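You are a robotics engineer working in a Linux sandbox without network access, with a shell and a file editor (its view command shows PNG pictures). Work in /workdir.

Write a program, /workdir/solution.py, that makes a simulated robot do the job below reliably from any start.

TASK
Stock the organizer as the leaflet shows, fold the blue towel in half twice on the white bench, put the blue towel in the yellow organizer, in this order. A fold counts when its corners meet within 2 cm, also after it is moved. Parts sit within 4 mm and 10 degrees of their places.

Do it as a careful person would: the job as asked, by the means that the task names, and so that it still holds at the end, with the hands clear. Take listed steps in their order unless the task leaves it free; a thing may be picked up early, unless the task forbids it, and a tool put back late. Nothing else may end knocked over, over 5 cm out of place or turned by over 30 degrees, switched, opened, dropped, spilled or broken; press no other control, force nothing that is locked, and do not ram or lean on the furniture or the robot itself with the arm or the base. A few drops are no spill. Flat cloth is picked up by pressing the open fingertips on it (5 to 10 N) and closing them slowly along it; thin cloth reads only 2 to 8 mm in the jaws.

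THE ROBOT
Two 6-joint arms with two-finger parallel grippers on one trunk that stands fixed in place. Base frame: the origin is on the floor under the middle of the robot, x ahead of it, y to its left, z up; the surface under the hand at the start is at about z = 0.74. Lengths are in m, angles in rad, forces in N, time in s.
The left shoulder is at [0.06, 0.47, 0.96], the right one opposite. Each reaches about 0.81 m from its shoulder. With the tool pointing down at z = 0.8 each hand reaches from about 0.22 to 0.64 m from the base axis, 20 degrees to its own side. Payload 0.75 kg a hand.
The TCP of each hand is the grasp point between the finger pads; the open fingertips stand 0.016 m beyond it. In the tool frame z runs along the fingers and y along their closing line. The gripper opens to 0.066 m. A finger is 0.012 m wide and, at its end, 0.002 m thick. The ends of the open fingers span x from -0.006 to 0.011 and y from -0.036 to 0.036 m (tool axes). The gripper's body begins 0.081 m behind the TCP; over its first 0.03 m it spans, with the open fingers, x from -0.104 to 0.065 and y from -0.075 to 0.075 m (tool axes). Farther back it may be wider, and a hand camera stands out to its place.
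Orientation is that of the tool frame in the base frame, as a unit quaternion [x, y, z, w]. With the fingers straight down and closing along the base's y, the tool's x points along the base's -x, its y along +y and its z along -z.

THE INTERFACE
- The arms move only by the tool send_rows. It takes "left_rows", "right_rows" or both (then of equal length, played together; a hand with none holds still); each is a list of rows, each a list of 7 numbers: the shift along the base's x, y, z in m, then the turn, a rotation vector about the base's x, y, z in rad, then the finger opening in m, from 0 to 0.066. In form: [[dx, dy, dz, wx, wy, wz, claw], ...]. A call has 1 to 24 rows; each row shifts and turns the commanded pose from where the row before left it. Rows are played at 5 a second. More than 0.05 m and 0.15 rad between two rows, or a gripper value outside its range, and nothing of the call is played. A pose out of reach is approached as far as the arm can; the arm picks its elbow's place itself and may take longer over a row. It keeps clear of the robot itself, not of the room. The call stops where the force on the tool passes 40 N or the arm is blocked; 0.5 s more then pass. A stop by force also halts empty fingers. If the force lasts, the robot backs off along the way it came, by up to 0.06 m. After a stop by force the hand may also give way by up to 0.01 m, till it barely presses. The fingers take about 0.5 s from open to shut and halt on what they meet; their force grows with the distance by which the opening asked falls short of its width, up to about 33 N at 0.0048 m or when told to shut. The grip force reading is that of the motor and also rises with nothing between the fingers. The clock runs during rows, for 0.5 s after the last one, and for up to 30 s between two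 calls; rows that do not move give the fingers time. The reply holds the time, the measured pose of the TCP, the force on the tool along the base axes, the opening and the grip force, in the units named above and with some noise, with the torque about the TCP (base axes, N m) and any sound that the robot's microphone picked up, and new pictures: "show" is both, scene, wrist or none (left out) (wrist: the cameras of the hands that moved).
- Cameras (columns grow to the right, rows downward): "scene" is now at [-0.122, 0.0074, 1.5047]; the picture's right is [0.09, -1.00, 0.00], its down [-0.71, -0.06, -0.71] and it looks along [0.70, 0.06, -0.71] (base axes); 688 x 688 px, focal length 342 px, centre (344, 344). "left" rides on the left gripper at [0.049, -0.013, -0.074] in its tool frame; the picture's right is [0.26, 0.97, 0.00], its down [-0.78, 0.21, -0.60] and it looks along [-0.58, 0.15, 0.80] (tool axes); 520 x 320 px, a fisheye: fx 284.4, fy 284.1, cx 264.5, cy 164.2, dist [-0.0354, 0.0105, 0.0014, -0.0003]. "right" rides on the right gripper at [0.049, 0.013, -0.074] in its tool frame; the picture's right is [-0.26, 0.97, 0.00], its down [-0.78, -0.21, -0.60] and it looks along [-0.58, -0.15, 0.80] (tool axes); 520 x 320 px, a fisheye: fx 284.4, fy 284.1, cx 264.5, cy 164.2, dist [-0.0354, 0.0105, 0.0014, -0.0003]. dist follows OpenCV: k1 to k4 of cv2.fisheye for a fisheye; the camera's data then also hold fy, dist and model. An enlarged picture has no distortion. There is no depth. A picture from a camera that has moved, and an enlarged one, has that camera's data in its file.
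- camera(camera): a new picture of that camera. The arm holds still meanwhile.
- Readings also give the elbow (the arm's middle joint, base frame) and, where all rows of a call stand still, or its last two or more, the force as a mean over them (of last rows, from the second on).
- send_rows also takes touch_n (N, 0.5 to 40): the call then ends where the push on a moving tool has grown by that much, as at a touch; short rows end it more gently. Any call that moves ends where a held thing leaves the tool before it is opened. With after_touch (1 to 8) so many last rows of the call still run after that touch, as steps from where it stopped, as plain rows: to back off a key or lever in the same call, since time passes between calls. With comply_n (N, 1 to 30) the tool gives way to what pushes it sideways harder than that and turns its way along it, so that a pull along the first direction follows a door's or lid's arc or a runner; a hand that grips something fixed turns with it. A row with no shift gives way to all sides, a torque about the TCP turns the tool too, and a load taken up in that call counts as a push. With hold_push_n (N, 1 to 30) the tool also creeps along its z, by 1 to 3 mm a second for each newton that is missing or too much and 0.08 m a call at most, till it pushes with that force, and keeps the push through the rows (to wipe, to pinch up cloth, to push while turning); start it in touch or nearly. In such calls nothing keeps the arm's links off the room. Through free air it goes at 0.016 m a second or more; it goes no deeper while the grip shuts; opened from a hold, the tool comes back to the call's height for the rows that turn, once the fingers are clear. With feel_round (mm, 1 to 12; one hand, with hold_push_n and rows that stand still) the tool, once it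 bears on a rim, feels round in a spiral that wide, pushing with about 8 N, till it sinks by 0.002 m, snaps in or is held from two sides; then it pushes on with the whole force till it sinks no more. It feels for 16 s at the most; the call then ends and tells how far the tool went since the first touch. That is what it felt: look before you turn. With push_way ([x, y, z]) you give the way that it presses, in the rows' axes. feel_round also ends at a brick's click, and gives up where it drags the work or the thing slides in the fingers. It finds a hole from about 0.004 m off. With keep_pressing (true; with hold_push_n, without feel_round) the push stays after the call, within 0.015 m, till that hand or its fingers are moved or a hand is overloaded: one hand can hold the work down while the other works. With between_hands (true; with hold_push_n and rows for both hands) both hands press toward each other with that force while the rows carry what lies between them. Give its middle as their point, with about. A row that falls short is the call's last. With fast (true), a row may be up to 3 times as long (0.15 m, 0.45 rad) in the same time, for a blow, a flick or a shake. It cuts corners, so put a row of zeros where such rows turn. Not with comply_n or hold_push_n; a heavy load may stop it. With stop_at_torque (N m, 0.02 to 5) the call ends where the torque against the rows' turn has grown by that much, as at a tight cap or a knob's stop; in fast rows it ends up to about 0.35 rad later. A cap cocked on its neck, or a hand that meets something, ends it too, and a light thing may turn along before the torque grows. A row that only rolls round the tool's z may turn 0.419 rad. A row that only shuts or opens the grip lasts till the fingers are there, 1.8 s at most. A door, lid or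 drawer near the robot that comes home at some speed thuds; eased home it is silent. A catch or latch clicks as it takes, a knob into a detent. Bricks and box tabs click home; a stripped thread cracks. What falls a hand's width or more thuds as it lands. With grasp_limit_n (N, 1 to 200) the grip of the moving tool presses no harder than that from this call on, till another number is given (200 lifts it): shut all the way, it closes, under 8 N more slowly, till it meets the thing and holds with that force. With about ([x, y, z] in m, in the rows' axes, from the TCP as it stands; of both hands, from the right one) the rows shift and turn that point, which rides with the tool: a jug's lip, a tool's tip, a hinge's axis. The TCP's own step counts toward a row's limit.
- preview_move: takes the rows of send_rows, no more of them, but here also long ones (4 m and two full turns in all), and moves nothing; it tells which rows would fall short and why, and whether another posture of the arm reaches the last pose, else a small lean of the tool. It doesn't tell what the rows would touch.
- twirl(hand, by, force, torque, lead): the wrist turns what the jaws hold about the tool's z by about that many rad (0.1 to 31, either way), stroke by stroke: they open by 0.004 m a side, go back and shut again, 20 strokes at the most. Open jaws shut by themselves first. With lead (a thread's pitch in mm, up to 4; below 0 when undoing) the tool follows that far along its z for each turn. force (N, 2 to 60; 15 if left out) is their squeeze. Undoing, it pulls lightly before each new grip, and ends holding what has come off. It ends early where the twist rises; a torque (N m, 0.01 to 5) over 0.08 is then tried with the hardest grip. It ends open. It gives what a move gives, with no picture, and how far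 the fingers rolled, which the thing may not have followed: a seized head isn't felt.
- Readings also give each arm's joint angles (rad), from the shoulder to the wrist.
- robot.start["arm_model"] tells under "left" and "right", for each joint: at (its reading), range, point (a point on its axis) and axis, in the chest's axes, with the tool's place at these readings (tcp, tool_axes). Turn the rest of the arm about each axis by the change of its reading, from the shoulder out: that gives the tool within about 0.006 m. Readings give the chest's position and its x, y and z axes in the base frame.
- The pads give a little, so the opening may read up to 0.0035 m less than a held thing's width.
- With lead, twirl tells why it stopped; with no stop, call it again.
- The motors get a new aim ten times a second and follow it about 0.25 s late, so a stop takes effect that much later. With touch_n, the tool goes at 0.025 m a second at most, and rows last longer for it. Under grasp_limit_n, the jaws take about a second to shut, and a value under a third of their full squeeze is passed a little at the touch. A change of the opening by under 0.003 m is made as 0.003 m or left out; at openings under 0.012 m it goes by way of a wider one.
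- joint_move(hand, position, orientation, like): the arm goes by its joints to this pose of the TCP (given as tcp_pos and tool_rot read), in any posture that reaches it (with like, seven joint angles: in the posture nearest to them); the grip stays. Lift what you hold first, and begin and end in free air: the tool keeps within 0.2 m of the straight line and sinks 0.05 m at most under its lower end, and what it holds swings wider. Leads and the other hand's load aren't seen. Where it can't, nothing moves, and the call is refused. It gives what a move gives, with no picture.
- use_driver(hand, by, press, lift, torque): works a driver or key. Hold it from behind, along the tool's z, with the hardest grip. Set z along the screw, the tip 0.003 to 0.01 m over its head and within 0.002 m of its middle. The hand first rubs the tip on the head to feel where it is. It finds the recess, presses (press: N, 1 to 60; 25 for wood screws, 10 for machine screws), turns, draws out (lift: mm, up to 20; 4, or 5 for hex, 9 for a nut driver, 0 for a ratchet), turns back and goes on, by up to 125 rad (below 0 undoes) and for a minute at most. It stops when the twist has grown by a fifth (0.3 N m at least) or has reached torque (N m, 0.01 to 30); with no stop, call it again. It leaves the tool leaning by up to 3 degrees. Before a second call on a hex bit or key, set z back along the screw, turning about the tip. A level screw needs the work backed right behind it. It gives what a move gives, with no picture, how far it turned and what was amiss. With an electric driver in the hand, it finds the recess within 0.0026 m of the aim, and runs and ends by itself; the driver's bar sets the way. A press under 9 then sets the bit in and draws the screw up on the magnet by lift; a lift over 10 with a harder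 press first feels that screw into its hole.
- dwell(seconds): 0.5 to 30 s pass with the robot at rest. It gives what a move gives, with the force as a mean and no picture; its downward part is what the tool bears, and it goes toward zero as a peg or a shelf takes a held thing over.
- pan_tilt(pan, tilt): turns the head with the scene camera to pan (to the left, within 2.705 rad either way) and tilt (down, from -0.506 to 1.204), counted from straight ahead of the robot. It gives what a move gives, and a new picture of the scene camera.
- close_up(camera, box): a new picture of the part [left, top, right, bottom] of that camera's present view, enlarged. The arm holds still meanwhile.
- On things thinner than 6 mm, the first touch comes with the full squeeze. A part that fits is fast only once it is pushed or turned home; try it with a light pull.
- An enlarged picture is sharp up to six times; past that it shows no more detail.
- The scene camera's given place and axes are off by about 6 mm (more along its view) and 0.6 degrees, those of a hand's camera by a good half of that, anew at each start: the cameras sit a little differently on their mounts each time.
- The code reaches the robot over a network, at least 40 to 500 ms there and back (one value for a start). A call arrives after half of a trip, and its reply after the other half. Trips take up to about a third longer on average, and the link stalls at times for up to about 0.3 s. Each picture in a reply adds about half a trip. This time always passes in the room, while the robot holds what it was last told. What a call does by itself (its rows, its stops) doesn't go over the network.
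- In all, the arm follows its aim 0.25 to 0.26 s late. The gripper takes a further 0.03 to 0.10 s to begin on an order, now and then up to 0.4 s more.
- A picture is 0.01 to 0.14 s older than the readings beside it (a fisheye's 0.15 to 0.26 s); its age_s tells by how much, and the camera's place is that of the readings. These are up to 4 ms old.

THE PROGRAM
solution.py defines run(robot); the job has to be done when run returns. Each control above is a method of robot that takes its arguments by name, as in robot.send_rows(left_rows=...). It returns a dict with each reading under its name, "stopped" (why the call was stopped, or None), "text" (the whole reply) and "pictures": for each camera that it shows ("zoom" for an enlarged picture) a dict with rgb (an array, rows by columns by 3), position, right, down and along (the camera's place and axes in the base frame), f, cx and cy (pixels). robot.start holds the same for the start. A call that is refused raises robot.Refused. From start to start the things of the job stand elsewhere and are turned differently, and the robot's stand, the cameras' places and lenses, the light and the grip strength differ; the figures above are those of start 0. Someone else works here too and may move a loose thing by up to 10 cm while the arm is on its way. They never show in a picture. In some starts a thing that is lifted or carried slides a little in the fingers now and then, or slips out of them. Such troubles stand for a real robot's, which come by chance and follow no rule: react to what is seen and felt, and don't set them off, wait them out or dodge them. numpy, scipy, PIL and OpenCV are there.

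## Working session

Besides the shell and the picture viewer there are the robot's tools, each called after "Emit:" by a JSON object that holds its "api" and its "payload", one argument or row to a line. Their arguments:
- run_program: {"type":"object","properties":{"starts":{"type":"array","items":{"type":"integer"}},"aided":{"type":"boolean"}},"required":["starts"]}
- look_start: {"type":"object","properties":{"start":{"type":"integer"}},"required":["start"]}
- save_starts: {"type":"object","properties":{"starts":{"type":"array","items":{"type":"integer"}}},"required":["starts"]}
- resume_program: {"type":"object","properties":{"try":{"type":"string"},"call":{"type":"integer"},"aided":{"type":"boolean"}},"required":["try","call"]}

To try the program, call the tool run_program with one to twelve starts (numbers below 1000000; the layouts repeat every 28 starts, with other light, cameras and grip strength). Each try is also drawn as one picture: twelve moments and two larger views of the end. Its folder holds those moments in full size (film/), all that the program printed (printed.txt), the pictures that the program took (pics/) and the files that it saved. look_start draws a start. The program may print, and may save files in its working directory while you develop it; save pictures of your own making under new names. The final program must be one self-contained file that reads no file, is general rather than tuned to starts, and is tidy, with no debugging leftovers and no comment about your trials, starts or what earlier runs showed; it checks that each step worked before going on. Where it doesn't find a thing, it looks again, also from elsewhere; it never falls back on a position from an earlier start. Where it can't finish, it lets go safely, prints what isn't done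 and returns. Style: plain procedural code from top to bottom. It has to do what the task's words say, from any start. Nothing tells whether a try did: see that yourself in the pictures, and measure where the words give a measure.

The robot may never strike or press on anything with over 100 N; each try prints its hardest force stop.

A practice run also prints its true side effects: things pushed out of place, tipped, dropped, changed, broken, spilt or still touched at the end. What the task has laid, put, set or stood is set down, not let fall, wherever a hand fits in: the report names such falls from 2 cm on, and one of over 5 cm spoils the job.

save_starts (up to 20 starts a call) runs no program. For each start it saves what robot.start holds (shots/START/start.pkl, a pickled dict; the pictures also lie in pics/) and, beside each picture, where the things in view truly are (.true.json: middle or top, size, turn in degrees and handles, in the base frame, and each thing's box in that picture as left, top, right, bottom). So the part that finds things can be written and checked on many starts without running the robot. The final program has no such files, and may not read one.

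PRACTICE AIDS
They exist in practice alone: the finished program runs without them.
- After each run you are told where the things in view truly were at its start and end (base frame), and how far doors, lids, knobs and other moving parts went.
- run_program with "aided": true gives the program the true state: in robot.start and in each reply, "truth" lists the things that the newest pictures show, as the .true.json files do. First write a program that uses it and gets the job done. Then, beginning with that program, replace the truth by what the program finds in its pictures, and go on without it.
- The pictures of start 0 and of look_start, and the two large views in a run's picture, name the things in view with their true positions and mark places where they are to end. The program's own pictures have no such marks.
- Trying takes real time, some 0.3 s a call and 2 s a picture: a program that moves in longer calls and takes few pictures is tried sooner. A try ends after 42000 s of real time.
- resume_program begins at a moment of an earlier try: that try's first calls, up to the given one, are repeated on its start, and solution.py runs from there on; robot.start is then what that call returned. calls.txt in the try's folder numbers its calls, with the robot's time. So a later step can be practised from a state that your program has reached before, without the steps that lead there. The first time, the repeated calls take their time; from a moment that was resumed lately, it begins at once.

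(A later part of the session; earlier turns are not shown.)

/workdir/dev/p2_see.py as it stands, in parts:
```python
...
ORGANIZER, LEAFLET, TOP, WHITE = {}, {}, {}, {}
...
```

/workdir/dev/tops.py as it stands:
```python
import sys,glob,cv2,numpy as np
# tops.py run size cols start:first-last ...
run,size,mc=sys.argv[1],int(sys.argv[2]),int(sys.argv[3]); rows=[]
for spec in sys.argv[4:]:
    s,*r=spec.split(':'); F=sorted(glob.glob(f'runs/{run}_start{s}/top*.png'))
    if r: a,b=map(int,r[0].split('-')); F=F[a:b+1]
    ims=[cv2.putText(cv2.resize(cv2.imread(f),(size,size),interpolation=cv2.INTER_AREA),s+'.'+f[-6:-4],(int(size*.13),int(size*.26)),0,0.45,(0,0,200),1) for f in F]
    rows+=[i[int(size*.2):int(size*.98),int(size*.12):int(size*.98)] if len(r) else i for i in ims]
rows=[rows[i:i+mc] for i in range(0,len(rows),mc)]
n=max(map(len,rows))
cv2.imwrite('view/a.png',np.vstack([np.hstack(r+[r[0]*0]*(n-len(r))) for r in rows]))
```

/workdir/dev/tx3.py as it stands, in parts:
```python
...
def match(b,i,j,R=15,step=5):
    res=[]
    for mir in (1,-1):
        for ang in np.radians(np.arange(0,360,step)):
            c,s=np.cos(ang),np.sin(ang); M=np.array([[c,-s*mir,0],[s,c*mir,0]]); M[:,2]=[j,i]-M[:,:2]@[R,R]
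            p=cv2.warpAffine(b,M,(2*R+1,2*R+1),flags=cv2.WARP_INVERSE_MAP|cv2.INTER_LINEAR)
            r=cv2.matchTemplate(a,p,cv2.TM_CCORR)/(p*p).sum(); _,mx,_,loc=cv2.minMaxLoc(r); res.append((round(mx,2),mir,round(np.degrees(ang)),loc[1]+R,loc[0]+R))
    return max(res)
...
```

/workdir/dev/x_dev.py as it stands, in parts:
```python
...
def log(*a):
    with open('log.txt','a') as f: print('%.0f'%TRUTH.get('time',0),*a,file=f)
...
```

View /workdir/view/a.png

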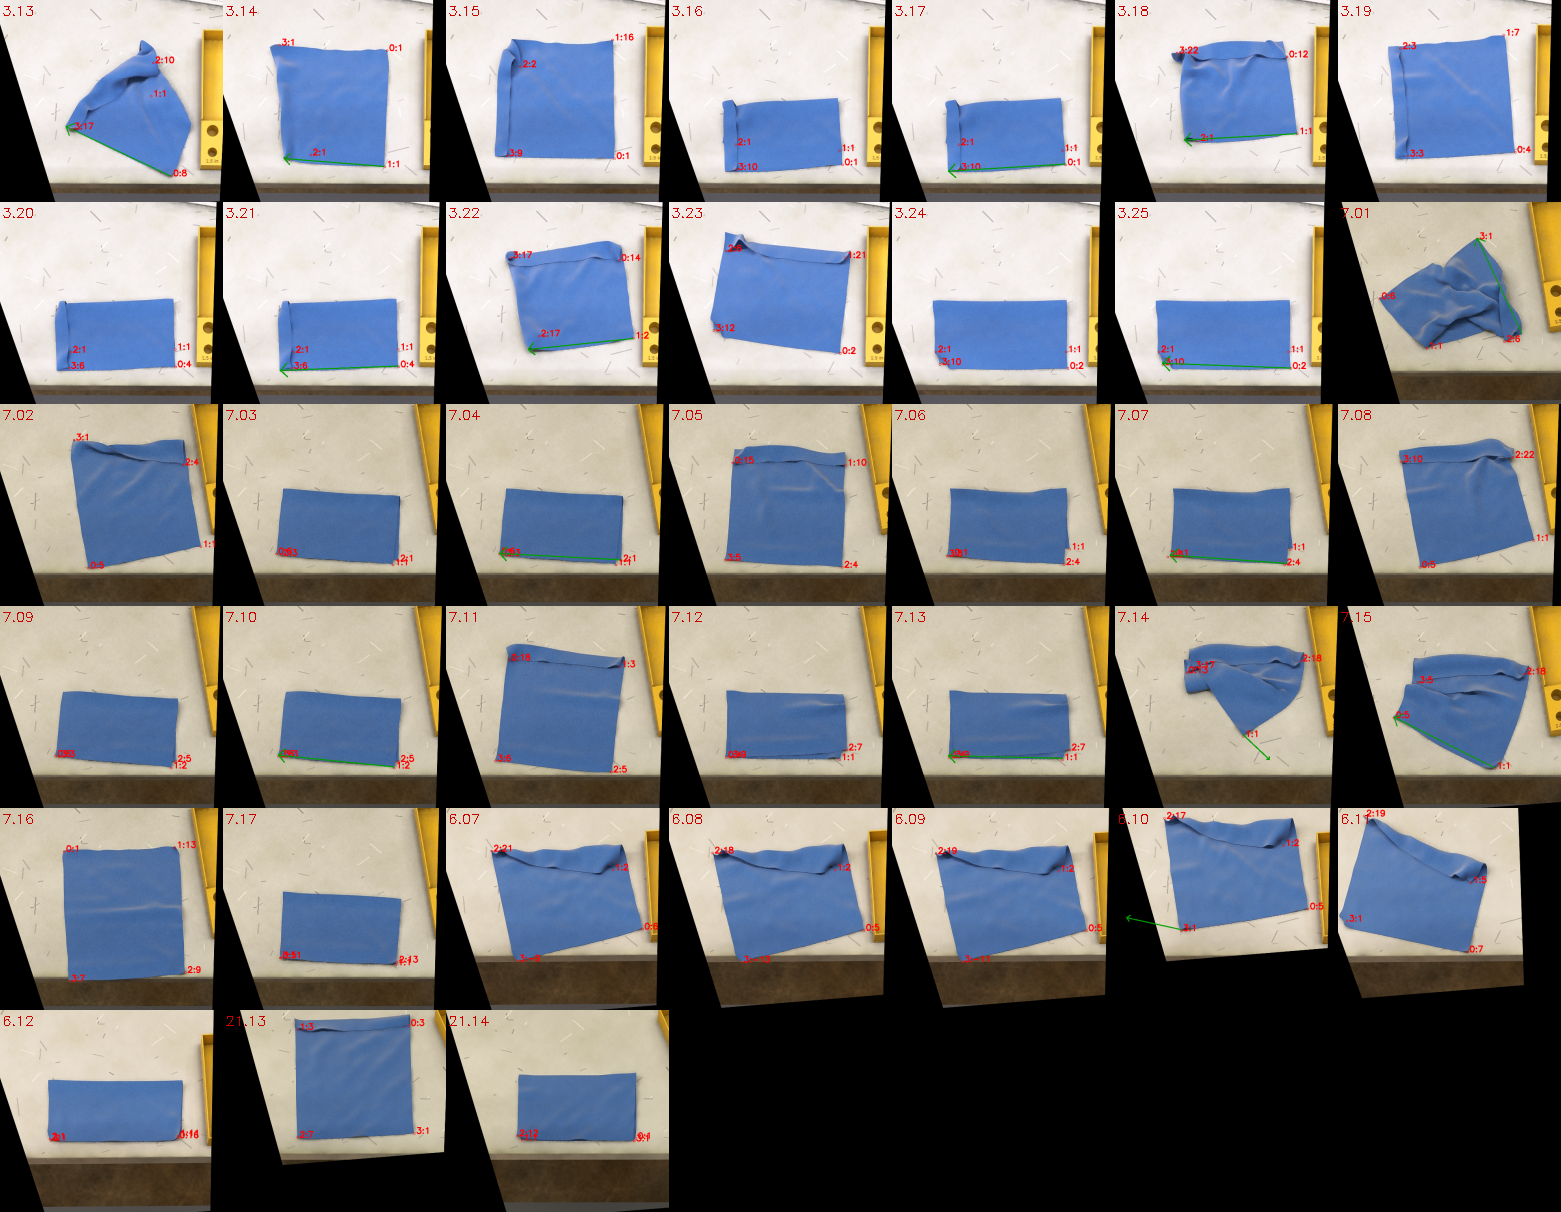

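```bash
cd /workdir; cat > /tmp/f2t.py <<'E'
import glob,re,sys
for r in sys.argv[1:]:
  for d in sorted(glob.glob(f'runs/{r}_start*'),key=lambda d:int(d.split('start')[1])):
    L=open(d+'/log.txt').read().split('\n')
    for i,l in enumerate(L):
        if '  first low' in l:
            out=[d[5:],l.split()[0],re.sub(r'.*first ','',l)]; lastbear=''
            for m in L[i+1:i+45]:
                if ' bear ' in m: lastbear=re.sub(r'.*bear ','',m).replace(' ','')
                if ' shut ' in m and 'SLOW' not in m: out.append('\n     '+lastbear+' '+re.sub(r'.*shut ','shut',m).replace(', ',','))
                if ' seed ' in m: out.append(re.sub(r'.*seed ','',m))
                if 'gathered' in m: out.append(re.sub(r'.*gathered ','',m))
                if 'middle 2' in m: out.append(m[m.rfind('['):])
                if 'LAID 2' in m: out.append('=> '+re.search(r'MAX \d+',m).group(0)); break
                if 'LOOK' in m or 'TURNED' in m: out.append('=> abort'); break
            print(*out)
E
python3 /tmp/f2t.py 118 119
```

```text
118_start10 256 low 328 top 326 near[-2,2,2] far[-4,2,0] 
     ([1,-2,0],[0],25) shut5.6 ([2,-2,0],0.0079,26) low 284 top 280 near[0,3,2] far[-4,1,0] 0.0067 [-15] 
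     ([2,3,0],[-3],26) shut2.3 ([2,5,0],0.0067,23) low 292 top 287 near[1,3,1] far[-4,3,1] [0.0031, 0.0036] => MAX 14
118_start12 439 low 293 top 290 near[4,0,14] far[1,3,2] 
     ([3,-3,0],[3],25) shut5.6 ([2,-4,0],0.0075,26) low 243 top 236 near[7,0,14] far[0,4,1] 0.0058 [-18] 
     ([2,2,0],[-1],24) shut5.6 ([-1,5,-1],0.0032,22) low 250 top 245 near[7,-1,14] far[2,2,2] [0.0024, 0.0031] => MAX 84
118_start12 702 low 291 top 293 near[-5,2,5] far[-3,3,1] 
     ([2,-1,0],[0],26) shut2.4 ([0,-2,0],0.0034,27) low 244 top 239 near[-1,3,4] far[-6,1,1] 0.0032 [-18] 
     ([1,3,0],[-2],26) shut5.0 ([-1,5,0],0.0039,25) low 251 top 248 near[-2,2,4] far[-5,0,2] [0.0032, 0.0037] => MAX 11
118_start18 612 low 292 top 286 near[1,5,9] far[-5,-1,2] 
     ([2,-3,1],[1],26) shut5.6 ([2,-4,1],0.0071,27) low 240 top 233 near[1,5,10] far[-6,-1,2] 0.0062 [-18] 
     ([1,1,0],[-2],23) shut5.6 ([-2,3,0],0.0062,22) low 247 top 240 near[0,2,10] far[-7,-1,2] [0.0062, 0.005] => MAX 12
118_start19 616 low 329 top 319 near[6,4,1] far[-4,3,0] 
     ([2,-3,1],[-1],26) shut1.8 ([3,-3,1],0.0068,26) low 285 top 275 near[6,3,0] far[-4,2,0] 0.0049 [-16] 
     ([-1,1,-1],[-4],25) shut1.9 ([3,1,-1],0.0107,22) low 293 top 283 near[6,2,-1] far[-4,2,0] [0.0049, 0.0101] => MAX 31
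118_start19 945 low 325 top 321 near[-1,2,2] far[-5,2,1] 
     ([1,1,1],[2],26) shut2.9 ([1,1,1],0.0026,29) low 286 top 277 near[3,6,0] far[-6,2,0] 0.0026 [-21] 
     ([0,0,-1],[-1],25) shut2.3 ([5,0,-1],0.0047,21) low 289 top 279 near[5,8,-2] far[-6,3,1] [0.0026, 0.0044] => MAX 48
118_start27 370 low 292 top 292 near[-3,8,2] far[-3,2,1] 
     ([2,0,0],[2],26) shut2.2 ([0,0,0],0.0035,29) low 245 top 237 near[-3,9,2] far[-11,2,1] 0.0032 [-18] 
     ([2,1,0],[-1],25) shut2.2 ([8,0,0],0.0,21) => abort
118_start27 872 low 294 top 291 near[7,0,11] far[4,0,2] 
     ([1,-1,0],[0],27) shut2.0 ([4,-2,0],0.0032,26) low 241 top 232 near[12,-1,10] far[3,2,2] 0.0032 [-18] 
     ([0,2,0],[-1],25) shut5.6 ([5,2,0],0.007,23) low 251 top 241 near[11,0,10] far[1,-1,2] [0.0028, 0.0063] => MAX 15
119_start0 194 low 328 top 332 near[0,5,3] far[5,1,1] 
     ([2,-4,-1],[-4],26) shut5.8 ([4,-4,-1],0.0065,27) low 308 top 284 near[15,15,4] far[-8,8,0] 0.005 [-2] => abort
119_start0 408 low 294 top 297 near[1,6,1] far[4,3,2] 
     ([3,0,-1],[3],25) shut2.4 ([4,-1,-1],0.0032,24) low 249 top 246 near[4,5,1] far[1,4,1] 0.0032 [-16] 
     ([3,3,0],[2],24) shut2.4 ([6,2,0],0.0037,22) low 253 top 254 near[1,3,1] far[2,1,2] [0.0032, 0.0037] => MAX 7
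119_start1 220 low 293 top 294 near[-7,0,3] far[-6,1,4] 
     ([1,1,0],[-4],25) shut5.7 ([0,0,0],0.0049,28) low 256 top 213 near[-3,3,4] far[-46,6,5] 0.0046 [-13] 
     ([-1,2,-1],[3],24) shut5.7 ([-3,6,-1],0.003,21) low 265 top 223 near[-3,2,5] far[-45,11,3] [0.0042, 0.0027] => MAX 21
119_start1 531 low 292 top 287 near[-1,3,3] far[-6,-2,13] 
     ([2,-1,0],[2],24) shut5.7 ([1,-1,0],0.0068,28) low 243 top 229 near[0,3,4] far[-14,-4,13] 0.0057 [-17] 
     ([0,3,-1],[-1],24) shut5.7 ([0,6,-1],0.0065,23) low 252 top 240 near[0,1,3] far[-12,-3,13] [0.0023, 0.0049] => MAX 127
119_start3 243 low 336 top 327 near[6,1,3] far[-3,1,1] 
     ([3,-3,1],[-1],25) shut1.6 ([3,-3,1],0.0036,25) low 288 top 258 near[26,16,2] far[-4,1,1] 0.0035 [-14] 
     ([0,2,0],[4],22) shut5.6 ([2,3,0],0.005,19) low 291 top 264 near[23,18,3] far[-4,2,1] [0.0035, 0.0048] => MAX 51
119_start4 452 low 325 top 335 near[-4,-3,1] far[6,-2,-1] 
     ([2,-2,0],[0],24) shut5.8 ([2,-3,0],0.007,26) low 270 top 286 near[-4,-3,0] far[12,0,0] 0.0057 [-13] 
     ([0,1,-1],[-1],25) shut2.4 ([2,1,-1],0.0025,23) low 284 top 301 near[-4,-3,1] far[13,-2,-1] [0.0022, 0.0024] => MAX 157
119_start4 746 low 332 top 326 near[4,2,0] far[-2,2,0] 
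     ([2,-2,1],[-3],25) shut5.8 ([3,-2,1],0.0076,25) low 288 top 281 near[3,1,1] far[-4,1,0] 0.0066 [-14] 
     ([0,1,-1],[-4],25) shut5.7 ([3,2,0],0.0068,21) low 290 top 282 near[4,1,-1] far[-4,1,1] [0.0032, 0.0056] => MAX 19
119_start7 690 low 288 top 293 near[-5,1,19] far[0,3,3] 
     ([2,-1,-1],[2],24) shut2.0 ([0,-2,-1],0.0033,25) low 245 top 236 near[-4,-2,14] far[-13,3,2] 0.0033 [-18] 
     ([-1,0,-1],[1],24) shut5.7 ([-4,4,-1],0.0066,25) => abort
119_start8 454 low 289 top 287 near[-7,5,5] far[-9,-3,9] 
     ([2,-2,-2],[-7],25) shut5.7 ([3,-3,-2],0.0081,26) low 251 top 235 near[0,10,2] far[-16,-3,10] 0.0021 [-22] 
     ([1,0,-2],[-3],26) shut2.5 ([4,0,-2],0.0018,25) low 256 top 245 near[-5,6,4] far[-16,0,10] [0.0021, 0.0018] => MAX 173
119_start8 903 low 320 top 323 near[-7,0,13] far[-4,0,2] 
     ([1,-1,-2],[3],22) shut5.7 ([1,-2,-2],0.0081,20)
119_start9 204 low 331 top 330 near[-3,2,5] far[-4,1,2] 
     ([-1,-3,-1],[2],23) shut5.8 ([0,-3,0],0.0044,21) low 288 top 283 near[-1,3,5] far[-7,2,2] 0.0042 [-15] 
     ([1,1,-1],[-4],22) shut5.8 ([-1,3,-1],0.0072,22) low 295 top 292 near[-2,1,5] far[-5,0,2] [0.004, 0.0031] => MAX 24
119_start9 534 low 292 top 286 near[-2,5,3] far[-10,-6,12] 
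     ([1,-1,0],[-1],24) shut5.8 ([2,-2,0],0.0062,22) low 244 top 231 near[-1,6,2] far[-16,-5,10] 0.0023 [-19] 
     ([2,0,-1],[1],24) shut2.4 ([7,-3,-1],0.0,21) => abort
119_start9 822 low 327 top 328 near[7,7,2] far[7,-1,9] 
     ([-1,1,0],[2],21) shut5.8 ([0,0,0],0.0075,20) low 283 top 278 near[8,6,0] far[3,2,11] 0.0064 [-11] 
     ([1,3,-1],[1],23) shut5.8 ([3,5,-1],0.0046,22) low 288 top 285 near[7,4,1] far[3,0,9] [0.006, 0.0044] => MAX 13
119_start13 239 low 328 top 330 near[3,6,3] far[5,1,3] 
     ([2,-2,-2],[4],23) shut5.9 ([1,-3,-2],0.0074,22) low 310 top 282 near[18,10,3] far[-10,15,3] 0.0059 [-2] => abort
119_start13 527 low 293 top 291 near[0,-3,1] far[-2,2,5] 
     ([3,-1,-2],[-5],25) shut2.7 ([2,-3,-2],0.0075,21) low 247 top 246 near[0,-4,2] far[-1,2,4] 0.0067 [-17] 
     ([0,-1,-1],[-1],24) shut2.7 ([1,0,0],0.0042,22) low 255 top 254 near[0,-3,2] far[-1,1,4] [0.0067, 0.0042] => MAX 13
119_start13 844 low 294 top 292 near[7,1,0] far[4,-3,1] 
     ([1,-1,-2],[-2],24) shut2.7 ([0,-4,-2],0.0024,22) low 231 top 226 near[7,4,0] far[2,-2,1] 0.0024 [-17] 
     ([2,2,-1],[-3],26) shut5.8 ([0,6,-1],0.0029,25) low 244 top 239 near[7,3,0] far[1,-2,1] [0.0022, 0.0024] => MAX 170
119_start21 830 low 294 top 293 near[4,-11,1] far[4,-3,0] 
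     ([-1,1,1],[0],23) shut5.6 ([0,0,1],0.0054,24) low 237 top 248 near[4,-12,0] far[16,-6,3] 0.0046 [-14] 
     ([2,2,0],[-3],25) shut2.4 ([3,4,0],0.0035,24) low 243 top 255 near[5,-9,0] far[17,-10,2] [0.0045, 0.0034] => MAX 39
119_start23 229 low 332 top 327 near[2,3,1] far[-3,2,1] 
     ([0,-1,-1],[1],25) shut5.6 ([2,-2,-1],0.0065,28) low 289 top 268 near[11,10,2] far[-10,3,0] 0.0037 [-14] 
     ([0,1,0],[-2],25) shut5.6 ([1,1,0],0.0034,25) low 292 top 271 near[12,10,2] far[-9,2,1] [0.0037, 0.0025] => MAX 23
119_start23 488 low 328 top 326 near[-2,6,5] far[-4,2,3] 
     ([1,1,-1],[-6],26) shut2.4 ([3,1,-1],0.0037,26) low 287 top 281 near[1,7,5] far[-5,2,3] 0.0037 [-16] 
     ([1,1,0],[-1],27) shut1.9 ([2,2,0],0.0087,23) low 290 top 287 near[-1,6,4] far[-4,0,3] [0.0037, 0.0074] => MAX 23
119_start24 191 low 336 top 329 near[5,4,12] far[-2,4,0] 
     ([1,0,1],[-1],25) shut2.5 ([0,0,0],0.0038,30) low 291 top 277 near[5,2,13] far[-9,4,-1] 0.0038 [-15] 
     ([1,3,-1],[-2],24) shut1.9 ([4,3,0],0.0111,20) low 295 top 279 near[8,2,12] far[-8,4,-1] [0.0036, 0.0106] => MAX 31
119_start24 430 low 316 top 334 near[3,14,6] far[21,22,0] 
     ([2,-1,1],[2],26) shut2.8 ([3,-2,0],0.0046,23) low 266 top 267 near[6,11,8] far[5,33,0] 0.0043 [-14] 
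     ([2,1,-1],[-3],24) shut2.5 ([3,1,0],0.0113,24) low 265 top 273 near[3,6,7] far[8,31,0] [0.0043, 0.0048] => MAX 108
119_start24 832 low 325 top 322 near[2,22,5] far[-1,3,0] 
     ([1,0,0],[-1],24) shut2.2 ([3,0,0],0.0057,25) low 285 top 268 near[15,30,0] far[-3,2,0] 0.0048 [-18] 
     ([0,2,-1],[-3],27) shut2.4 ([2,2,0],0.0118,24) low 284 top 267 near[15,33,-2] far[-3,3,0] [0.0048, 0.0113] => MAX 43
```

```bash
cd /workdir; cat > /tmp/f1t.py <<'E'
import glob,re,sys,numpy as np,ast
for r in sys.argv[1:]:
  for d in sorted(glob.glob(f'runs/{r}_start*'),key=lambda d:int(d.split('start')[1])):
    L=open(d+'/log.txt').read().split('\n')
    for i,l in enumerate(L):
        m=re.match(r'(\d+) TOP (\d+) fold \S+ (\[.*\])',l)
        if not m: continue
        T=np.array(ast.literal_eval(m.group(3))).reshape(4,3); o=np.argsort(T[:,0]); near=sorted(o[:2],key=lambda k:-T[k,1]); far=sorted(o[2:],key=lambda k:-T[k,1])
        half=[x for x in L[max(0,i-6):i] if '  half' in x][-1]; mid=None; sh=[]
        for x in L[i+1:i+40]:
            if 'middle 1' in x: mid=re.findall(r'\[[^\]]*\]',x)
            if ' shut ' in x and 'SLOW' not in x: sh=re.findall(r'\[[^\]]*\]',x)
            m2=re.match(r'(\d+) TOP (\d+) F1 \S+ (\[.*\])',x)
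            if m2 and mid:
                U=np.array(ast.literal_eval(m2.group(3))).reshape(4,3); acc=[y for y in L[i+1:i+45] if 'FOLD1' in y][0].split()[-1]
                e=T[near[0]]-T[near[1]]; ang=np.degrees(np.arctan2(e[0],e[1]))
                sl=T[far[0]]-T[near[0]]; sr=T[far[1]]-T[near[1]]
                print(d[5:].replace('_start','.'),m.group(2),'w' if int(mid[4][1:-1])<310 else 'n','x',T[near,0].mean().round(),'ang %3.0f'%ang,'sides %3.0f %3.0f'%(np.degrees(np.arctan2(-sl[1],sl[0])),np.degrees(np.arctan2(-sr[1],sr[0]))),'len',re.findall(r'\[[^\]]*\]',half)[-1],'err',mid[0].split(',')[0][1:],mid[1].split(',')[0][1:],'lean',mid[2].split(',')[1][:-1],'  L',(U[near[0]]-U[far[0]])[:2],'R',(U[near[1]]-U[far[1]])[:2],acc); break
            if 'LOOK' in x: print(d[5:],m.group(2),'no grip'); break
E
python3 /tmp/f1t.py 117 118 119
```

```text
117.5 4 n x 309.0 ang   2 sides   1   0 len [305] err -8 1 lean  0.48   L [ 1 -5] R [-3 -1] True
117.10 2 n x 302.0 ang   7 sides  12   9 len [297] err -3 -2 lean  0.36   L [-2  4] R [-2  4] True
117.10 10 n x 308.0 ang  -7 sides  -7  -9 len [299] err -4 -6 lean  0.58   L [-5 -4] R [-6 -4] True
117.10 20 w x 288.0 ang   4 sides   5   1 len [338] err -8 0 lean  0.58   L [-3 -2] R [-4  3] True
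117.11 3 n x 328.0 ang  -2 sides  -3  -6 len [303] err -1 -3 lean  0.64   L [-3 -4] R [-1 -2] True
117.12 19 w x 295.0 ang  -7 sides  -9 -11 len [334] err -2 -9 lean  0.64   L [-27 -29] R [  6 -21] False
117.12 23 w x 296.0 ang  -6 sides  -8 -10 len [334] err -2 -5 lean  0.64   L [  7 -10] R [ 5 -4] True
117.14 3 n x 332.0 ang   3 sides   5   2 len [297] err -6 -3 lean  0.58   L [-5  6] R [-17   2] False
117.15 2 n x 324.0 ang -10 sides -10 -26 len [297] err -2 -6 lean  0.64   L [-6  0] R [-7 -1] True
117.15 14 w x 302.0 ang   4 sides   6   5 len [306] err -6 -2 lean  0.38   L [-2 -3] R [ 1 -2] True
117.15 21 w x 284.0 ang   0 sides   2  -1 len [339] err -8 -2 lean  0.32   L [-3  4] R [-17   7] False
117.16 3 n x 273.0 ang   4 sides   5   4 len [302] err -4 2 lean  0.28   L [-6 -2] R [-3  2] True
117.16 15 w x 266.0 ang   4 sides   5   4 len [340] err -4 0 lean  0.28   L [-2  1] R [-4 -2] True
117.17 7 w x 292.0 ang   3 sides   1  -0 len [307] err -6 -3 lean  0.38   L [ 4 -7] R [-2 -4] True
117.17 18 w x 294.0 ang -14 sides -12 -14 len [339] err 1 -7 lean  0.64   L [-3 -6] R [-3  1] True
117.20 8 n x 348.0 ang   4 sides   6   4 len [301] err -8 -3 lean  0.6   L [-2 -2] R [-4  2] True
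117.20 18 n x 347.0 ang   2 sides   6   3 len [301] err -7 0 lean  0.52   L [-4  0] R [-1  4] True
117.22 2 w x 285.0 ang   2 sides   3   2 len [343] err -3 -3 lean  0.38   L [-3  3] R [-6  8] True
117.22 13 w x 288.0 ang  -7 sides  -5  -7 len [340] err -4 -6 lean  0.62   L [-5  3] R [-2  3] True
117.25 2 w x 324.0 ang   3 sides   8   4 len [339] err -3 0 lean  0.5   L [-2  7] R [-5  7] True
117.25 12 w x 274.0 ang  -1 sides   4   2 len [344] err -3 -1 lean  0.3   L [-1  3] R [-2  2] True
117.25 18 w x 293.0 ang  -4 sides  -3  -5 len [344] err -3 -1 lean  0.52   L [ 0 -3] R [-1 -2] True
118.9 11 n x 416.0 ang   4 sides   7   5 len [302] err -7 -3 lean  0.64   L [-2  3] R [-7 14] True
118.10 4 n x 291.0 ang  -6 sides  -7  -8 len [303] err -1 -3 lean  0.72   L [-3 -4] R [-2 -1] True
118.12 8 w x 305.0 ang  -7 sides  -3  -6 len [307] err -2 -4 lean  0.64   L [-4  3] R [-1  6] True
118.12 16 w x 303.0 ang  -8 sides  -7 -19 len [329] err 0 -9 lean  0.52   L [-5 -3] R [-4 -2] True
118.18 11 w x 288.0 ang  -6 sides  -6  -8 len [340] err 0 -6 lean  0.62   L [ 0 -6] R [-4  1] True
118.19 10 n x 312.0 ang   5 sides   4   5 len [300] err -4 -5 lean  0.5   L [-3 -6] R [-4  5] True
118.19 19 n x 356.0 ang -12 sides -10 -30 len [302] err -1 -6 lean  0.64   L [-3 -6] R [-1 -1] True
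118.27 5 w x 287.0 ang  -6 sides  -5  -6 len [339] err -5 -4 lean  0.68   L [-1 -3] R [-11  -2] True
118.27 16 w x 279.0 ang   4 sides   8   8 len [345] err -9 0 lean  0.36   L [-1  6] R [1 8] True
119.0 2 n x 316.0 ang   6 sides   9   8 len [294] err -9 0 lean  0.42   L [-5  4] R [-5  2] True
119.0 8 w x 295.0 ang   8 sides  10   9 len [338] err -9 1 lean  0.38   L [-4  4] R [-4  1] True
119.1 3 w x 282.0 ang  -1 sides  -2  -4 len [336] err -4 -6 lean  0.36   L [-2 -6] R [ 0 -7] True
119.1 11 w x 290.0 ang  -7 sides  -7  -9 len [337] err -3 -4 lean  0.68   L [ 1 -7] R [-3 -1] True
119.3 4 n x 294.0 ang  -2 sides  -3  -2 len [306] err -1 -4 lean  0.44   L [-5 -5] R [0 3] True
119.3 15 w x 318.0 ang   1 sides   8  -1 len [302] err -1 0 lean  0.64   L [-68  -5] R [-36  -8] False
119.3 19 w x 326.0 ang  -2 sides  -4  -6 len [304] err -4 -4 lean  0.64   L [-43   3] R [-45  -1] False
119.3 23 n x 360.0 ang   9 sides   8   3 len [268] err -7 -1 lean  0.64   L [-37 -13] R [-42  -5] False
119.4 8 n x 308.0 ang   2 sides   2   3 len [300] err -3 -3 lean  0.32   L [-3 -7] R [-4  3] True
119.4 16 n x 294.0 ang  -2 sides  -1  -1 len [302] err -8 -3 lean  0.42   L [-4 -3] R [-2  4] True
119_start6 7 no grip
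119_start6 8 no grip
119.6 11 n x 391.0 ang  15 sides  12   3 len [283] err -6 0 lean  0.94   L [-4 -2] R [-8  2] False
119.7 2 w x 328.0 ang -11 sides  -7 -13 len [324] err -4 -8 lean  0.8   L [ 2 11] R [-10  13] False
119.7 5 w x 312.0 ang   3 sides   6   2 len [302] err -3 -1 lean  0.54   L [-6 12] R [-41  14] False
119.7 8 w x 338.0 ang -14 sides -10 -15 len [305] err 1 -11 lean  0.8   L [-1  9] R [-15  11] False
119.7 11 w x 310.0 ang   5 sides   9   4 len [307] err -8 -1 lean  0.5   L [ -2 -14] R [ 21 -18] False
119.7 16 w x 286.0 ang  -4 sides  -3  -5 len [339] err -4 -5 lean  0.48   L [-4 -1] R [ 0 -3] True
119.8 7 w x 294.0 ang  -7 sides  -8 -10 len [340] err -7 -5 lean  0.54   L [ 2 -9] R [-5 -6] True
119.8 19 n x 338.0 ang  -9 sides  -7 -12 len [303] err -3 -5 lean  0.8   L [-2 -6] R [ 1 -7] True
119.9 2 n x 376.0 ang  -9 sides  -8 -12 len [293] err 0 -9 lean  0.78   L [-1 -5] R [ 0 -3] True
119.9 12 w x 380.0 ang  -1 sides  -4  -5 len [344] err -5 -3 lean  0.64   L [  7 -10] R [-6 -2] True
119.9 20 n x 356.0 ang   0 sides   5  -1 len [299] err -7 -5 lean  0.64   L [-2  7] R [-8  6] True
119.13 2 n x 386.0 ang   1 sides   5   2 len [264] err -3 -3 lean  0.6   L [-5  5] R [-7  1] True
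119.13 10 w x 346.0 ang   1 sides   5  -1 len [306] err -5 -2 lean  0.32   L [-3 -2] R [2 0] True
119.13 19 w x 348.0 ang  -1 sides  -9  -8 len [346] err 0 -5 lean  0.8   L [1 3] R [-2  6] True
119.21 13 w x 399.0 ang  -3 sides  -0  -3 len [306] err -3 -9 lean  0.94   L [4 8] R [-6  4] False
119.21 19 w x 381.0 ang -12 sides -21 -35 len [313] err 0 -13 lean  0.94   L [-4 -3] R [-13  -5] True
119.23 4 n x 287.0 ang  -1 sides  -1  -2 len [309] err -3 0 lean  0.38   L [-4 -3] R [-3  1] True
119.23 12 n x 300.0 ang   2 sides   1  -1 len [299] err -10 -6 lean  0.26   L [-4 -4] R [-6 -2] True
119.24 2 n x 330.0 ang  -3 sides  -1  -2 len [305] err -1 -3 lean  0.64   L [-8 -2] R [-4  4] True
119.24 9 n x 336.0 ang  -9 sides  -7 -14 len [258] err -2 -5 lean  0.64   L [-22  22] R [-14   0] True
119.24 20 n x 308.0 ang  -9 sides -10 -12 len [302] err 1 -3 lean  0.6   L [-2  1] R [-25   0] True
```

```bash
cd /workdir; grep -n "nearer" dev/old_p6_117.py; for d in $(ls -d runs/117_start* | sort -V); do grep -E "middle 2|FOLD2|gathered" $d/log.txt | awk -v s=${d##*/} '$2=="gathered"{g=$0} $2=="middle"{m=$0} $2=="FOLD2"{print s, m; print "      ", g; print "      ", $0}' | cut -c1-200; done; cat dev/f2v.py | head -20
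```

```text
69:    nearer = {'left': 0.001, 'right': 0.001 if layers == 1 else np.interp(edge_length(pair), [0.148, 0.16], [0.003, -0.003])}
71:        grips = {hand: side_grip(hand, pair[hand]['point'] - SIDE[hand] * INSET[layers] * along - nearer[hand] * ahead, along, 0.05, lean)
117_start5 255    middle 2 [-3, -20, 3] [-6, 21, 3] [0.26, 0.72] [108] [150] [0.003, 0.0048]
       255   gathered low 322 top 291 near[11,21,-8] far[-20,7,0]
       276 FOLD2 MAX 83 3-0[7,3,11] 3-1[-38,-55,1] 1-2[10,-17,2] False
117_start10 487    middle 2 [-4, -20, 3] [0, 18, 3] [0.26, 0.72] [106] [144] [0.0031, 0.0026]
       487   gathered low 293 top 293 near[-4,3,4] far[-4,2,0]
       507 FOLD2 MAX 30 1-0[11,3,1] 2-0[4,-14,0] 1-2[7,17,1] 0-3[-5,27,2] 1-3[6,30,3] 2-3[-1,13,2] False
117_start11 333    middle 2 [0, -20, 5] [-5, 19, 3] [0.26, 0.7] [108] [146] [0.0034, 0.0042]
       333   gathered low 288 top 285 near[-4,-2,7] far[-7,1,0]
       358 FOLD2 MAX 14 0-1[5,9,10] 2-1[1,2,0] 3-1[8,6,0] 0-2[4,7,10] 3-2[7,4,0] 0-3[-3,3,10] True
117_start15 290    middle 2 [-9, -20, 2] [-2, 22, 3] [0.26, 0.72] [100] [143] [0.0048, 0.0031]
       290   gathered low 290 top 286 near[4,8,0] far[-1,2,1]
       312 FOLD2 MAX 11 0-1[3,5,1] 0-2[2,3,9] 1-2[-1,-2,8] 0-3[2,3,11] 1-3[-1,-2,10] 2-3[0,0,2] True
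117_start15 713    middle 2 [2, -25, 16] [2, 24, 2] [0.26, 0.6] [121] [169] [0.0034, 0.0065]
       713   gathered low 249 top 246 near[1,2,0] far[-2,-1,7]
       734 FOLD2 MAX 43 0-1[-1,34,1] 2-1[14,35,0] 3-1[13,42,0] 0-2[-15,-1,1] 3-2[-1,7,0] 0-3[-14,-8,1] False
117_start16 327    middle 2 [-5, -21, 5] [-3, 20, 3] [0.26, 0.72] [107] [148] [0.0032, 0.0032]
       327   gathered low 320 top 288 near[17,17,0] far[-15,10,0]
       348 FOLD2 MAX 162 0-3[-12,17,2] False
117_start16 718    middle 2 [-5, -15, 5] [5, 19, 3] [0.26, 0.6] [131] [164] [0.0032, 0.0042]
       718   gathered low 234 top 238 near[0,3,1] far[4,-4,3]
       739 FOLD2 MAX 40 2-0[9,7,0] 0-1[-3,2,2] 2-1[6,9,2] 3-1[-20,-22,0] 0-3[17,24,2] 2-3[26,31,2] False
117_start17 422    middle 2 [-3, -20, 3] [4, 19, 2] [0.26, 0.6] [126] [165] [0.0035, 0.002]
       422   gathered low 247 top 240 near[-1,1,6] far[-8,-6,13]
       444 FOLD2 MAX 12 1-0[0,-6,2] 2-0[-1,-5,8] 3-0[8,-1,0] 2-1[-1,1,6] 1-3[-8,-5,2] 2-3[-9,-4,8] True
117_start17 818    middle 2 [-4, -20, 3] [1, 18, 2] [0.26, 0.6] [129] [166] [0.0035, 0.0032]
       818   gathered low 254 top 244 near[2,2,1] far[-8,-1,11]
       840 FOLD2 MAX 16 0-1[-13,-2,3] 2-1[-15,-4,0] 3-1[-16,-4,1] 0-2[2,2,3] 3-2[-1,0,1] 0-3[3,2,2] True
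117_start20 486    middle 2 [-3, -20, 3] [-6, 18, 3] [0.26, 0.72] [107] [145] [0.0035, 0.003]
       486   gathered low 290 top 286 near[2,5,5] far[-2,-1,6]
       506 FOLD2 MAX 21 1-0[-2,2,5] 3-0[4,16,7] 3-1[6,14,2] 0-2[-5,-21,3] 1-2[-7,-19,8] 3-2[-1,-5,10] False
117_start20 889    middle 2 [-4, -19, 4] [-5, 20, 3] [0.26, 0.72] [108] [148] [0.0022, 0.0019]
       889   gathered low 319 top 287 near[16,7,10] far[-17,12,7]
       910 FOLD2 MAX 179 3-0[2,-7,10] 1-2[12,12,5] False
117_start22 341    middle 2 [-3, -16, 3] [-1, 17, 3] [0.26, 0.6] [126] [159] [0.003, 0.0021]
       341   gathered low 253 top 242 near[12,2,1] far[1,-3,1]
       368 FOLD2 MAX 12 1-0[2,4,6] 2-0[-10,3,2] 3-0[-7,3,1] 1-2[12,1,4] 1-3[9,1,5] 2-3[-3,0,1] True
117_start22 786    middle 2 [-3, -17, 3] [2, 18, 2] [0.26, 0.6] [131] [167] [0.006, 0.0054]
       786   gathered low 256 top 258 near[0,2,1] far[2,3,1]
       813 FOLD2 MAX 7 0-1[-4,4,4] 2-1[-1,-2,1] 3-1[-3,1,3] 0-2[-3,6,3] 3-2[-2,3,2] 0-3[-1,3,1] True
117_start25 264    middle 2 [-4, -21, 5] [0, 20, 3] [0.26, 0.6] [125] [166] [0.0033, 0.0034]
       264   gathered low 250 top 245 near[6,0,2] far[0,-3,2]
       288 FOLD2 MAX 20 1-0[-4,19,2] 2-0[-8,18,0] 3-0[-7,-1,1] 1-2[4,1,2] 3-2[1,-19,1] 1-3[3,20,1] True
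117_start25 815    middle 2 [-3, -19, 4] [5, 22, 3] [0.26, 0.6] [124] [165] [0.0032, 0.0036]
       815   gathered low 252 top 248 near[-5,1,1] far[-9,0,2]
       838 FOLD2 MAX 18 0-1[-11,-2,4] 3-1[-10,-6,1] 0-2[7,0,6] 1-2[18,2,2] 3-2[8,-4,3] 0-3[-1,4,3] True
# f2v.py RUN size start:k ... : the k-th second fold of a start: seed, pinched, hang, gap, landed
import sys,glob,pickle,cv2,numpy as np,os
exec(open('/workdir/dev/p1_core.py').read())
run,size=sys.argv[1],int(sys.argv[2]); rows=[]
TAGS=os.environ.get('T','seed_s pinched_s pinched_l pinched_r hang_s landed_s').split()
for spec in sys.argv[3:]:
    s,k=spec.split(':'); F=sorted(glob.glob(f'/workdir/runs/{run}_start{s}/w*.pkl')); names=[os.path.basename(f)[5:-4] for f in F]
    i=[j for j,n in enumerate(names) if n=='pinched_l'][int(k)]; i=max(j for j in range(i) if names[j]=='seed_s'); ims=[]
    for tag in TAGS:
        j=names.index(tag,i); D=pickle.load(open(F[j],'rb')); c=D['cam']; im=c['rgb'][...,::-1].copy(); sc=size/max(im.shape[:2])
        im=cv2.resize(im,None,fx=sc,fy=sc,interpolation=cv2.INTER_AREA)
        for n,p in enumerate(D['tc']):
            u=tuple(int(v) for v in project(c,p)*sc); cv2.circle(im,u,2,(0,0,255),1); cv2.putText(im,str(n),(u[0]+3,u[1]),0,0.4,(0,0,255),1)
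        cv2.putText(im,f'{spec} {tag}',(3,14),0,0.5,(0,255,0),1); ims.append(cv2.copyMakeBorder(im,0,size-im.shape[0],0,size-im.shape[1],0))
    rows.append(np.hstack(ims))
cv2.imwrite('/workdir/view/a.png',np.vstack(rows))
```

```bash
cd /workdir; python3 /tmp/f2t.py 117 | cut -c1-170; grep -n -A22 "^def gather_twofold" dev/old_p5_114.py dev/old_p5_117.py | cut -c1-200 | tail -26
```

```text
117_start5 232 low 333 top 329 near[0,3,2] far[-4,-3,2] 
     ([2,-2,0],[-2],18) shut5.6 ([2,-2,-1],0.0042,19) [564, 160, 741, 542, 163, 741, 260, 166, 742, 247, 147, 749] [0.003, 0.0495] 1-0[-22,3,0] 3-2[-13,-19,7] 
     ([2,2,-1],[0],26) shut2.0 ([-1,5,0],0.0066,24) low 322 top 291 near[11,21,-8] far[-20,7,0] [0.003, 0.0048] => abort
117_start10 182 low 328 top 329 near[3,3,2] far[4,1,1] 
     ([1,-3,0],[3],18) shut5.6 ([1,-3,0],0.0031,20) [556, 158, 743, 554, 156, 741, 267, 157, 741, 270, 159, 743] [0.0029, 0.0497] 0-1[2,2,2] 3-2[3,2,2] 
     ([2,-1,0],[4],18) shut2.2 ([2,-1,0],0.0026,17) [559, 156, 744, 557, 154, 741, 271, 165, 741, 274, 167, 743] [0.0024, 0.0497] 0-1[2,2,3] 3-2[3,2,2] => abort
117_start10 462 low 329 top 330 near[-3,6,4] far[-2,3,0] 
     ([3,-2,0],[-3],20) shut5.6 ([3,-3,0],0.0077,22) [559, 149, 741, 555, 151, 741, 270, 170, 750, 273, 163, 746] [0.0031, 0.0492] 1-0[-4,2,0] 2-3[-3,7,4] 
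     ([2,3,0],[-2],26) shut2.2 ([4,4,0],0.0029,22) low 293 top 293 near[-4,3,4] far[-4,2,0] [0.0031, 0.0026] => abort
117_start10 760 low 289 top 294 near[-3,-5,1] far[2,-2,0] 
     ([2,-2,0],[2],15) shut2.4 ([1,-2,0],0.0029,16) [265, 181, 741, 509, 190, 745, 508, 191, 746, 271, 185, 741] [0.0029, 0.0497] 3-0[6,4,0] 2-1[-1,1,1] 
     ([-1,0,0],[2],20) shut5.6 ([-1,0,0],0.0079,22) [264, 185, 741, 504, 197, 744, 506, 196, 745, 272, 188, 741] [0.0029, 0.0497] 3-0[8,3,0] 2-1[2,-1,1] => abort
117_start11 303 low 323 top 324 near[-4,-2,7] far[-4,1,0] 
     ([3,-3,1],[3],18) shut5.9 ([3,-3,1],0.0076,20) [319, 142, 749, 324, 143, 741, 605, 173, 741, 597, 174, 741] [0.0057, 0.0498] 0-1[-5,-1,8] 3-2[-8,1,0] 
     ([1,0,0],[0],22) shut2.6 ([2,2,0],0.0042,21) low 288 top 285 near[-4,-2,7] far[-7,1,0] [0.0034, 0.0042] => abort
117_start15 261 low 326 top 327 near[0,7,3] far[1,3,2] 
     ([1,-1,-2],[-1],19) shut5.6 ([1,-1,-2],0.0065,20) [282, 168, 751, 281, 161, 748, 569, 145, 741, 569, 148, 743] [0.0061, 0.0496] 0-1[1,7,3] 3-2[0,3,2] 
     ([0,2,-1],[3],25) shut2.6 ([0,4,-1],0.0031,22) low 290 top 286 near[4,8,0] far[-1,2,1] [0.0048, 0.0031] => abort
117_start15 686 low 292 top 291 near[-3,1,1] far[-4,1,9] 
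     ([2,-3,-2],[-4],20) shut1.9 ([2,-4,-2],0.0034,1) 
     ([2,-3,-2],[-4],20) shut0.9 ([2,-4,-2],0.0034,1) [273, 175, 741, 518, 186, 745, 516, 185, 755, 275, 177, 741] [0.0034, 0.0507] 3-0[2,2,0] 2-1[-2,-1,10] 
     ([3,3,-1],[1],23) shut5.7 ([-1,6,-1],0.0075,22) low 249 top 246 near[1,2,0] far[-2,-1,7] [0.0034, 0.0065] => abort
117_start16 304 low 328 top 324 near[3,3,2] far[-1,4,0] 
     ([2,-4,1],[2],17) shut5.6 ([1,-4,1],0.0038,20) [272, 172, 742, 254, 157, 742, 567, 138, 741, 553, 147, 741] [0.0035, 0.0504] 1-0[-18,-15,0] 3-2[-14,9,0] 
     ([1,2,0],[-3],25) shut2.5 ([0,3,0],0.0063,24) low 320 top 288 near[17,17,0] far[-15,10,0] [0.0032, 0.0032] => abort
117_start16 671 low 293 top 296 near[-1,5,1] far[2,1,3] 
     ([3,-2,1],[-4],18) shut2.4 ([3,-1,1],0.0024,20) [271, 183, 742, 515, 176, 744, 519, 176, 741, 271, 178, 741] [0.0024, 0.0504] 1-2[-4,0,3] 0-3[0,5,1] 
     ([0,0,1],[4],16) shut5.6 ([-1,1,1],0.0088,19) [268, 185, 742, 497, 199, 744, 494, 201, 741, 267, 181, 741] [0.0066, 0.0504] 1-2[3,-2,3] 0-3[1,4,1] 
     ([1,2,0],[-2],25) shut2.4 ([4,1,0],0.0046,23) low 234 top 238 near[0,3,1] far[4,-4,3] [0.0032, 0.0042] => abort
117_start17 393 low 287 top 283 near[-3,4,3] far[-7,-5,13] 
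     ([3,-3,-1],[-2],21) shut5.7 ([3,-3,-1],0.0072,22) [512, 179, 741, 272, 174, 741, 270, 179, 745, 504, 172, 754] [0.0035, 0.0502] 3-0[-8,-7,13] 2-1[-2,5,4] 
     ([2,2,-2],[0],26) shut2.5 ([4,2,-1],0.0023,23) low 247 top 240 near[-1,1,6] far[-8,-6,13] [0.0035, 0.002] => abort
117_start17 791 low 296 top 289 near[1,3,0] far[-6,1,11] 
     ([2,-2,-1],[3],18) shut2.6 ([1,-3,-1],0.0038,20) [272, 180, 741, 506, 191, 752, 514, 192, 741, 270, 178, 741] [0.0035, 0.0499] 3-0[-2,-2,0] 1-2[-8,-1,11] 
     ([1,1,-2],[-2],27) shut5.7 ([3,2,-2],0.0067,25) low 254 top 244 near[2,2,1] far[-8,-1,11] [0.0035, 0.0032] => abort
117_start20 461 low 328 top 325 near[1,5,5] far[-2,0,6] 
     ([2,-3,0],[2],18) shut5.6 ([1,-3,0],0.0064,21) [332, 141, 741, 334, 146, 746, 616, 169, 747, 618, 169, 741] [0.0035, 0.0498] 1-0[2,5,5] 2-3[-2,0,6] 
     ([0,-1,0],[-3],23) shut2.4 ([0,1,0],0.0032,22) low 290 top 286 near[2,5,5] far[-2,-1,6] [0.0035, 0.003] => abort
117_start20 839 low 326 top 322 near[5,1,10] far[1,-1,11] 
     ([2,-3,0],[3],17) shut5.6 ([2,-3,0],0.0069,19) [614, 167, 749, 629, 156, 741, 317, 136, 741, 333, 144, 751] [0.0024, 0.0506] 0-1[-15,11,8] 3-2[16,8,10] 
     ([-1,-1,0],[-1],19) shut5.6 ([-1,-2,0],0.0048,19) [612, 167, 748, 628, 156, 741, 314, 135, 741, 331, 142, 751] [0.0042, 0.0506] 0-1[-16,11,7] 3-2[17,7,10] 
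     ([2,1,0],[-2],24) shut5.6 ([3,3,0],0.0072,22) low 319 top 287 near[16,7,10] far[-17,12,7] [0.0022, 0.0019] => abort
117_start22 300 low 296 top 292 near[8,7,2] far[4,2,3] 
     ([3,-2,-1],[0],19) shut6.0 ([3,-1,-1],0.0067,22) [515, 180, 746, 278, 202, 742, 265, 198, 741, 513, 178, 744] [0.003, 0.0496] 1-2[13,4,1] 0-3[2,2,2] 
     ([-2,0,-1],[-4],23) shut6.2 ([-1,2,-1],0.007,23) low 253 top 242 near[12,2,1] far[1,-3,1] [0.003, 0.0021] => abort
117_start22 749 low 294 top 294 near[2,4,1] far[2,4,1] 
     ([2,-3,-1],[0],20) shut6.0 ([2,-2,-1],0.0067,20) [261, 182, 742, 509, 186, 742, 508, 182, 741, 260, 179, 741] [0.006, 0.0499] 1-2[1,4,1] 0-3[1,3,1] 
     ([1,1,-1],[-3],23) shut6.2 ([1,2,-1],0.0067,22) low 256 top 258 near[0,2,1] far[2,3,1] [0.006, 0.0054] => abort
117_start25 218 low 289 top 290 near[6,5,5] far[7,1,1] 
     ([2,-3,1],[-1],20) shut5.8 ([2,-3,1],0.0034,21) [553, 171, 742, 314, 181, 742, 305, 178, 741, 553, 167, 741] [0.0029, 0.0503] 1-2[9,3,1] 0-3[0,4,1] 
     ([0,-2,1],[0],19) shut2.1 ([0,-3,1],0.0034,21) [552, 172, 742, 318, 187, 742, 305, 184, 741, 548, 170, 741] [0.0033, 0.0503] 1-2[13,3,1] 0-3[4,2,1] 
     ([1,1,0],[-3],23) shut2.3 ([0,3,0],0.0042,21) low 250 top 245 near[6,0,2] far[0,-3,2] [0.0033, 0.0034] => abort
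117_start25 567 low 289 top 289 near[3,3,0] far[3,2,7] 
     ([1,-2,1],[0],18) shut5.9 ([-1,-4,1],0.0029,19) [293, 165, 741, 563, 156, 741, 548, 169, 746, 310, 172, 742] [0.0025, 0.0504] 3-0[17,7,1] 2-1[-15,13,5] 
     ([1,-1,1],[3],18) shut2.4 ([-2,-2,1],0.0022,23) [303, 174, 741, 566, 159, 741, 548, 172, 746, 314, 178, 741] [0.0022, 0.0504] 3-0[11,4,0] 2-1[-18,13,5] => abort
117_start25 786 low 288 top 289 near[-4,0,1] far[-3,-1,2] 
     ([1,-2,1],[-4],17) shut2.5 ([0,-2,1],0.0033,20) [308, 174, 742, 547, 160, 743, 557, 161, 741, 312, 171, 741] [0.0032, 0.0503] 1-2[-10,-1,2] 0-3[-4,3,1] 
     ([4,5,0],[-3],24) shut2.1 ([5,5,0],0.0065,22) low 252 top 248 near[-5,1,1] far[-9,0,2] [0.0032, 0.0036] => abort
dev/old_p5_114.py-337-            yaw = outward + wrap(bearing(corner['inward']) + np.pi / 2 * (not across) + skew + half - outward)
dev/old_p5_114.py-338-            pose = level_tips(hand, point, yaw, most=0.8 if across else 0.5)
--
dev/old_p5_117.py:346:def gather_twofold(robot, grips):
dev/old_p5_117.py-347-    """Pinches up both layers, first at the open side, where the lower one may stay behind. Tells whether it has them."""
dev/old_p5_117.py-348-    for _ in range(2):
dev/old_p5_117.py-349-        gather(robot, {'left': grips['left']}, 15)
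dev/old_p5_117.py-350-        peek(robot, 'seed', ['left', 'right'], at_=tips('left') - [0, 0.06, 0], half=0.2); log('   ', gathers(), ARM['left']['width'])
dev/old_p5_117.py-351-        if ARM['left']['width'] > 0.0029:
dev/old_p5_117.py-352-            gather(robot, {'right': grips['right']}, 19)
dev/old_p5_117.py-353-            return holds_cloth('right')
dev/old_p5_117.py-354-        send(robot, {'left': [ARM['left']['read']] * 8}, {'left': [0, 0, 0, 0.01, 0.023, 0.037, 0.05]}, hold_push_n=8, push_way=[0, 0, -1])
dev/old_p5_117.py-355-        ARM['left']['slack'][1] = 1
dev/old_p5_117.py-356-        raise_tips(robot, ['left'], 0.03)
dev/old_p5_117.py-357-        peek(robot, 'undone', at_=tips('left') - [0, 0.06, 0], half=0.2); log('  undone', gathers())
dev/old_p5_117.py-358-    return False
dev/old_p5_117.py-359-
dev/old_p5_117.py-360-
dev/old_p5_117.py-361-def grip_yaw(hand, corner, turn, across=False):
dev/old_p5_117.py-362-    """The yaw for taking a corner that is then turned by so much, closing along its middle line or across it. Or None."""
dev/old_p5_117.py-363-    point, options = at(corner['point'] + (0.024 if across else 0.008) * corner['inward'], CLOTH), []
dev/old_p5_117.py-364-    outward = bearing(point - SHOULDER[hand])
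dev/old_p5_117.py-365-    for skew in (0, 0.25, -0.25) + (0.5, -0.5) * across:
dev/old_p5_117.py-366-        for half in (0, np.pi):
dev/old_p5_117.py-367-            yaw = outward + wrap(bearing(corner['inward']) + np.pi / 2 * (not across) + skew + half - outward)
dev/old_p5_117.py-368-            pose = level_tips(hand, point, yaw, most=0.8 if across else 0.5)
```

```bash
cd /workdir; python3 dev/tops.py 119 195 8 6:0-6 6:13-23 21:0-12 21:15-19 8:1-7 8:11-19 && echo ok
```

```text
ok
```

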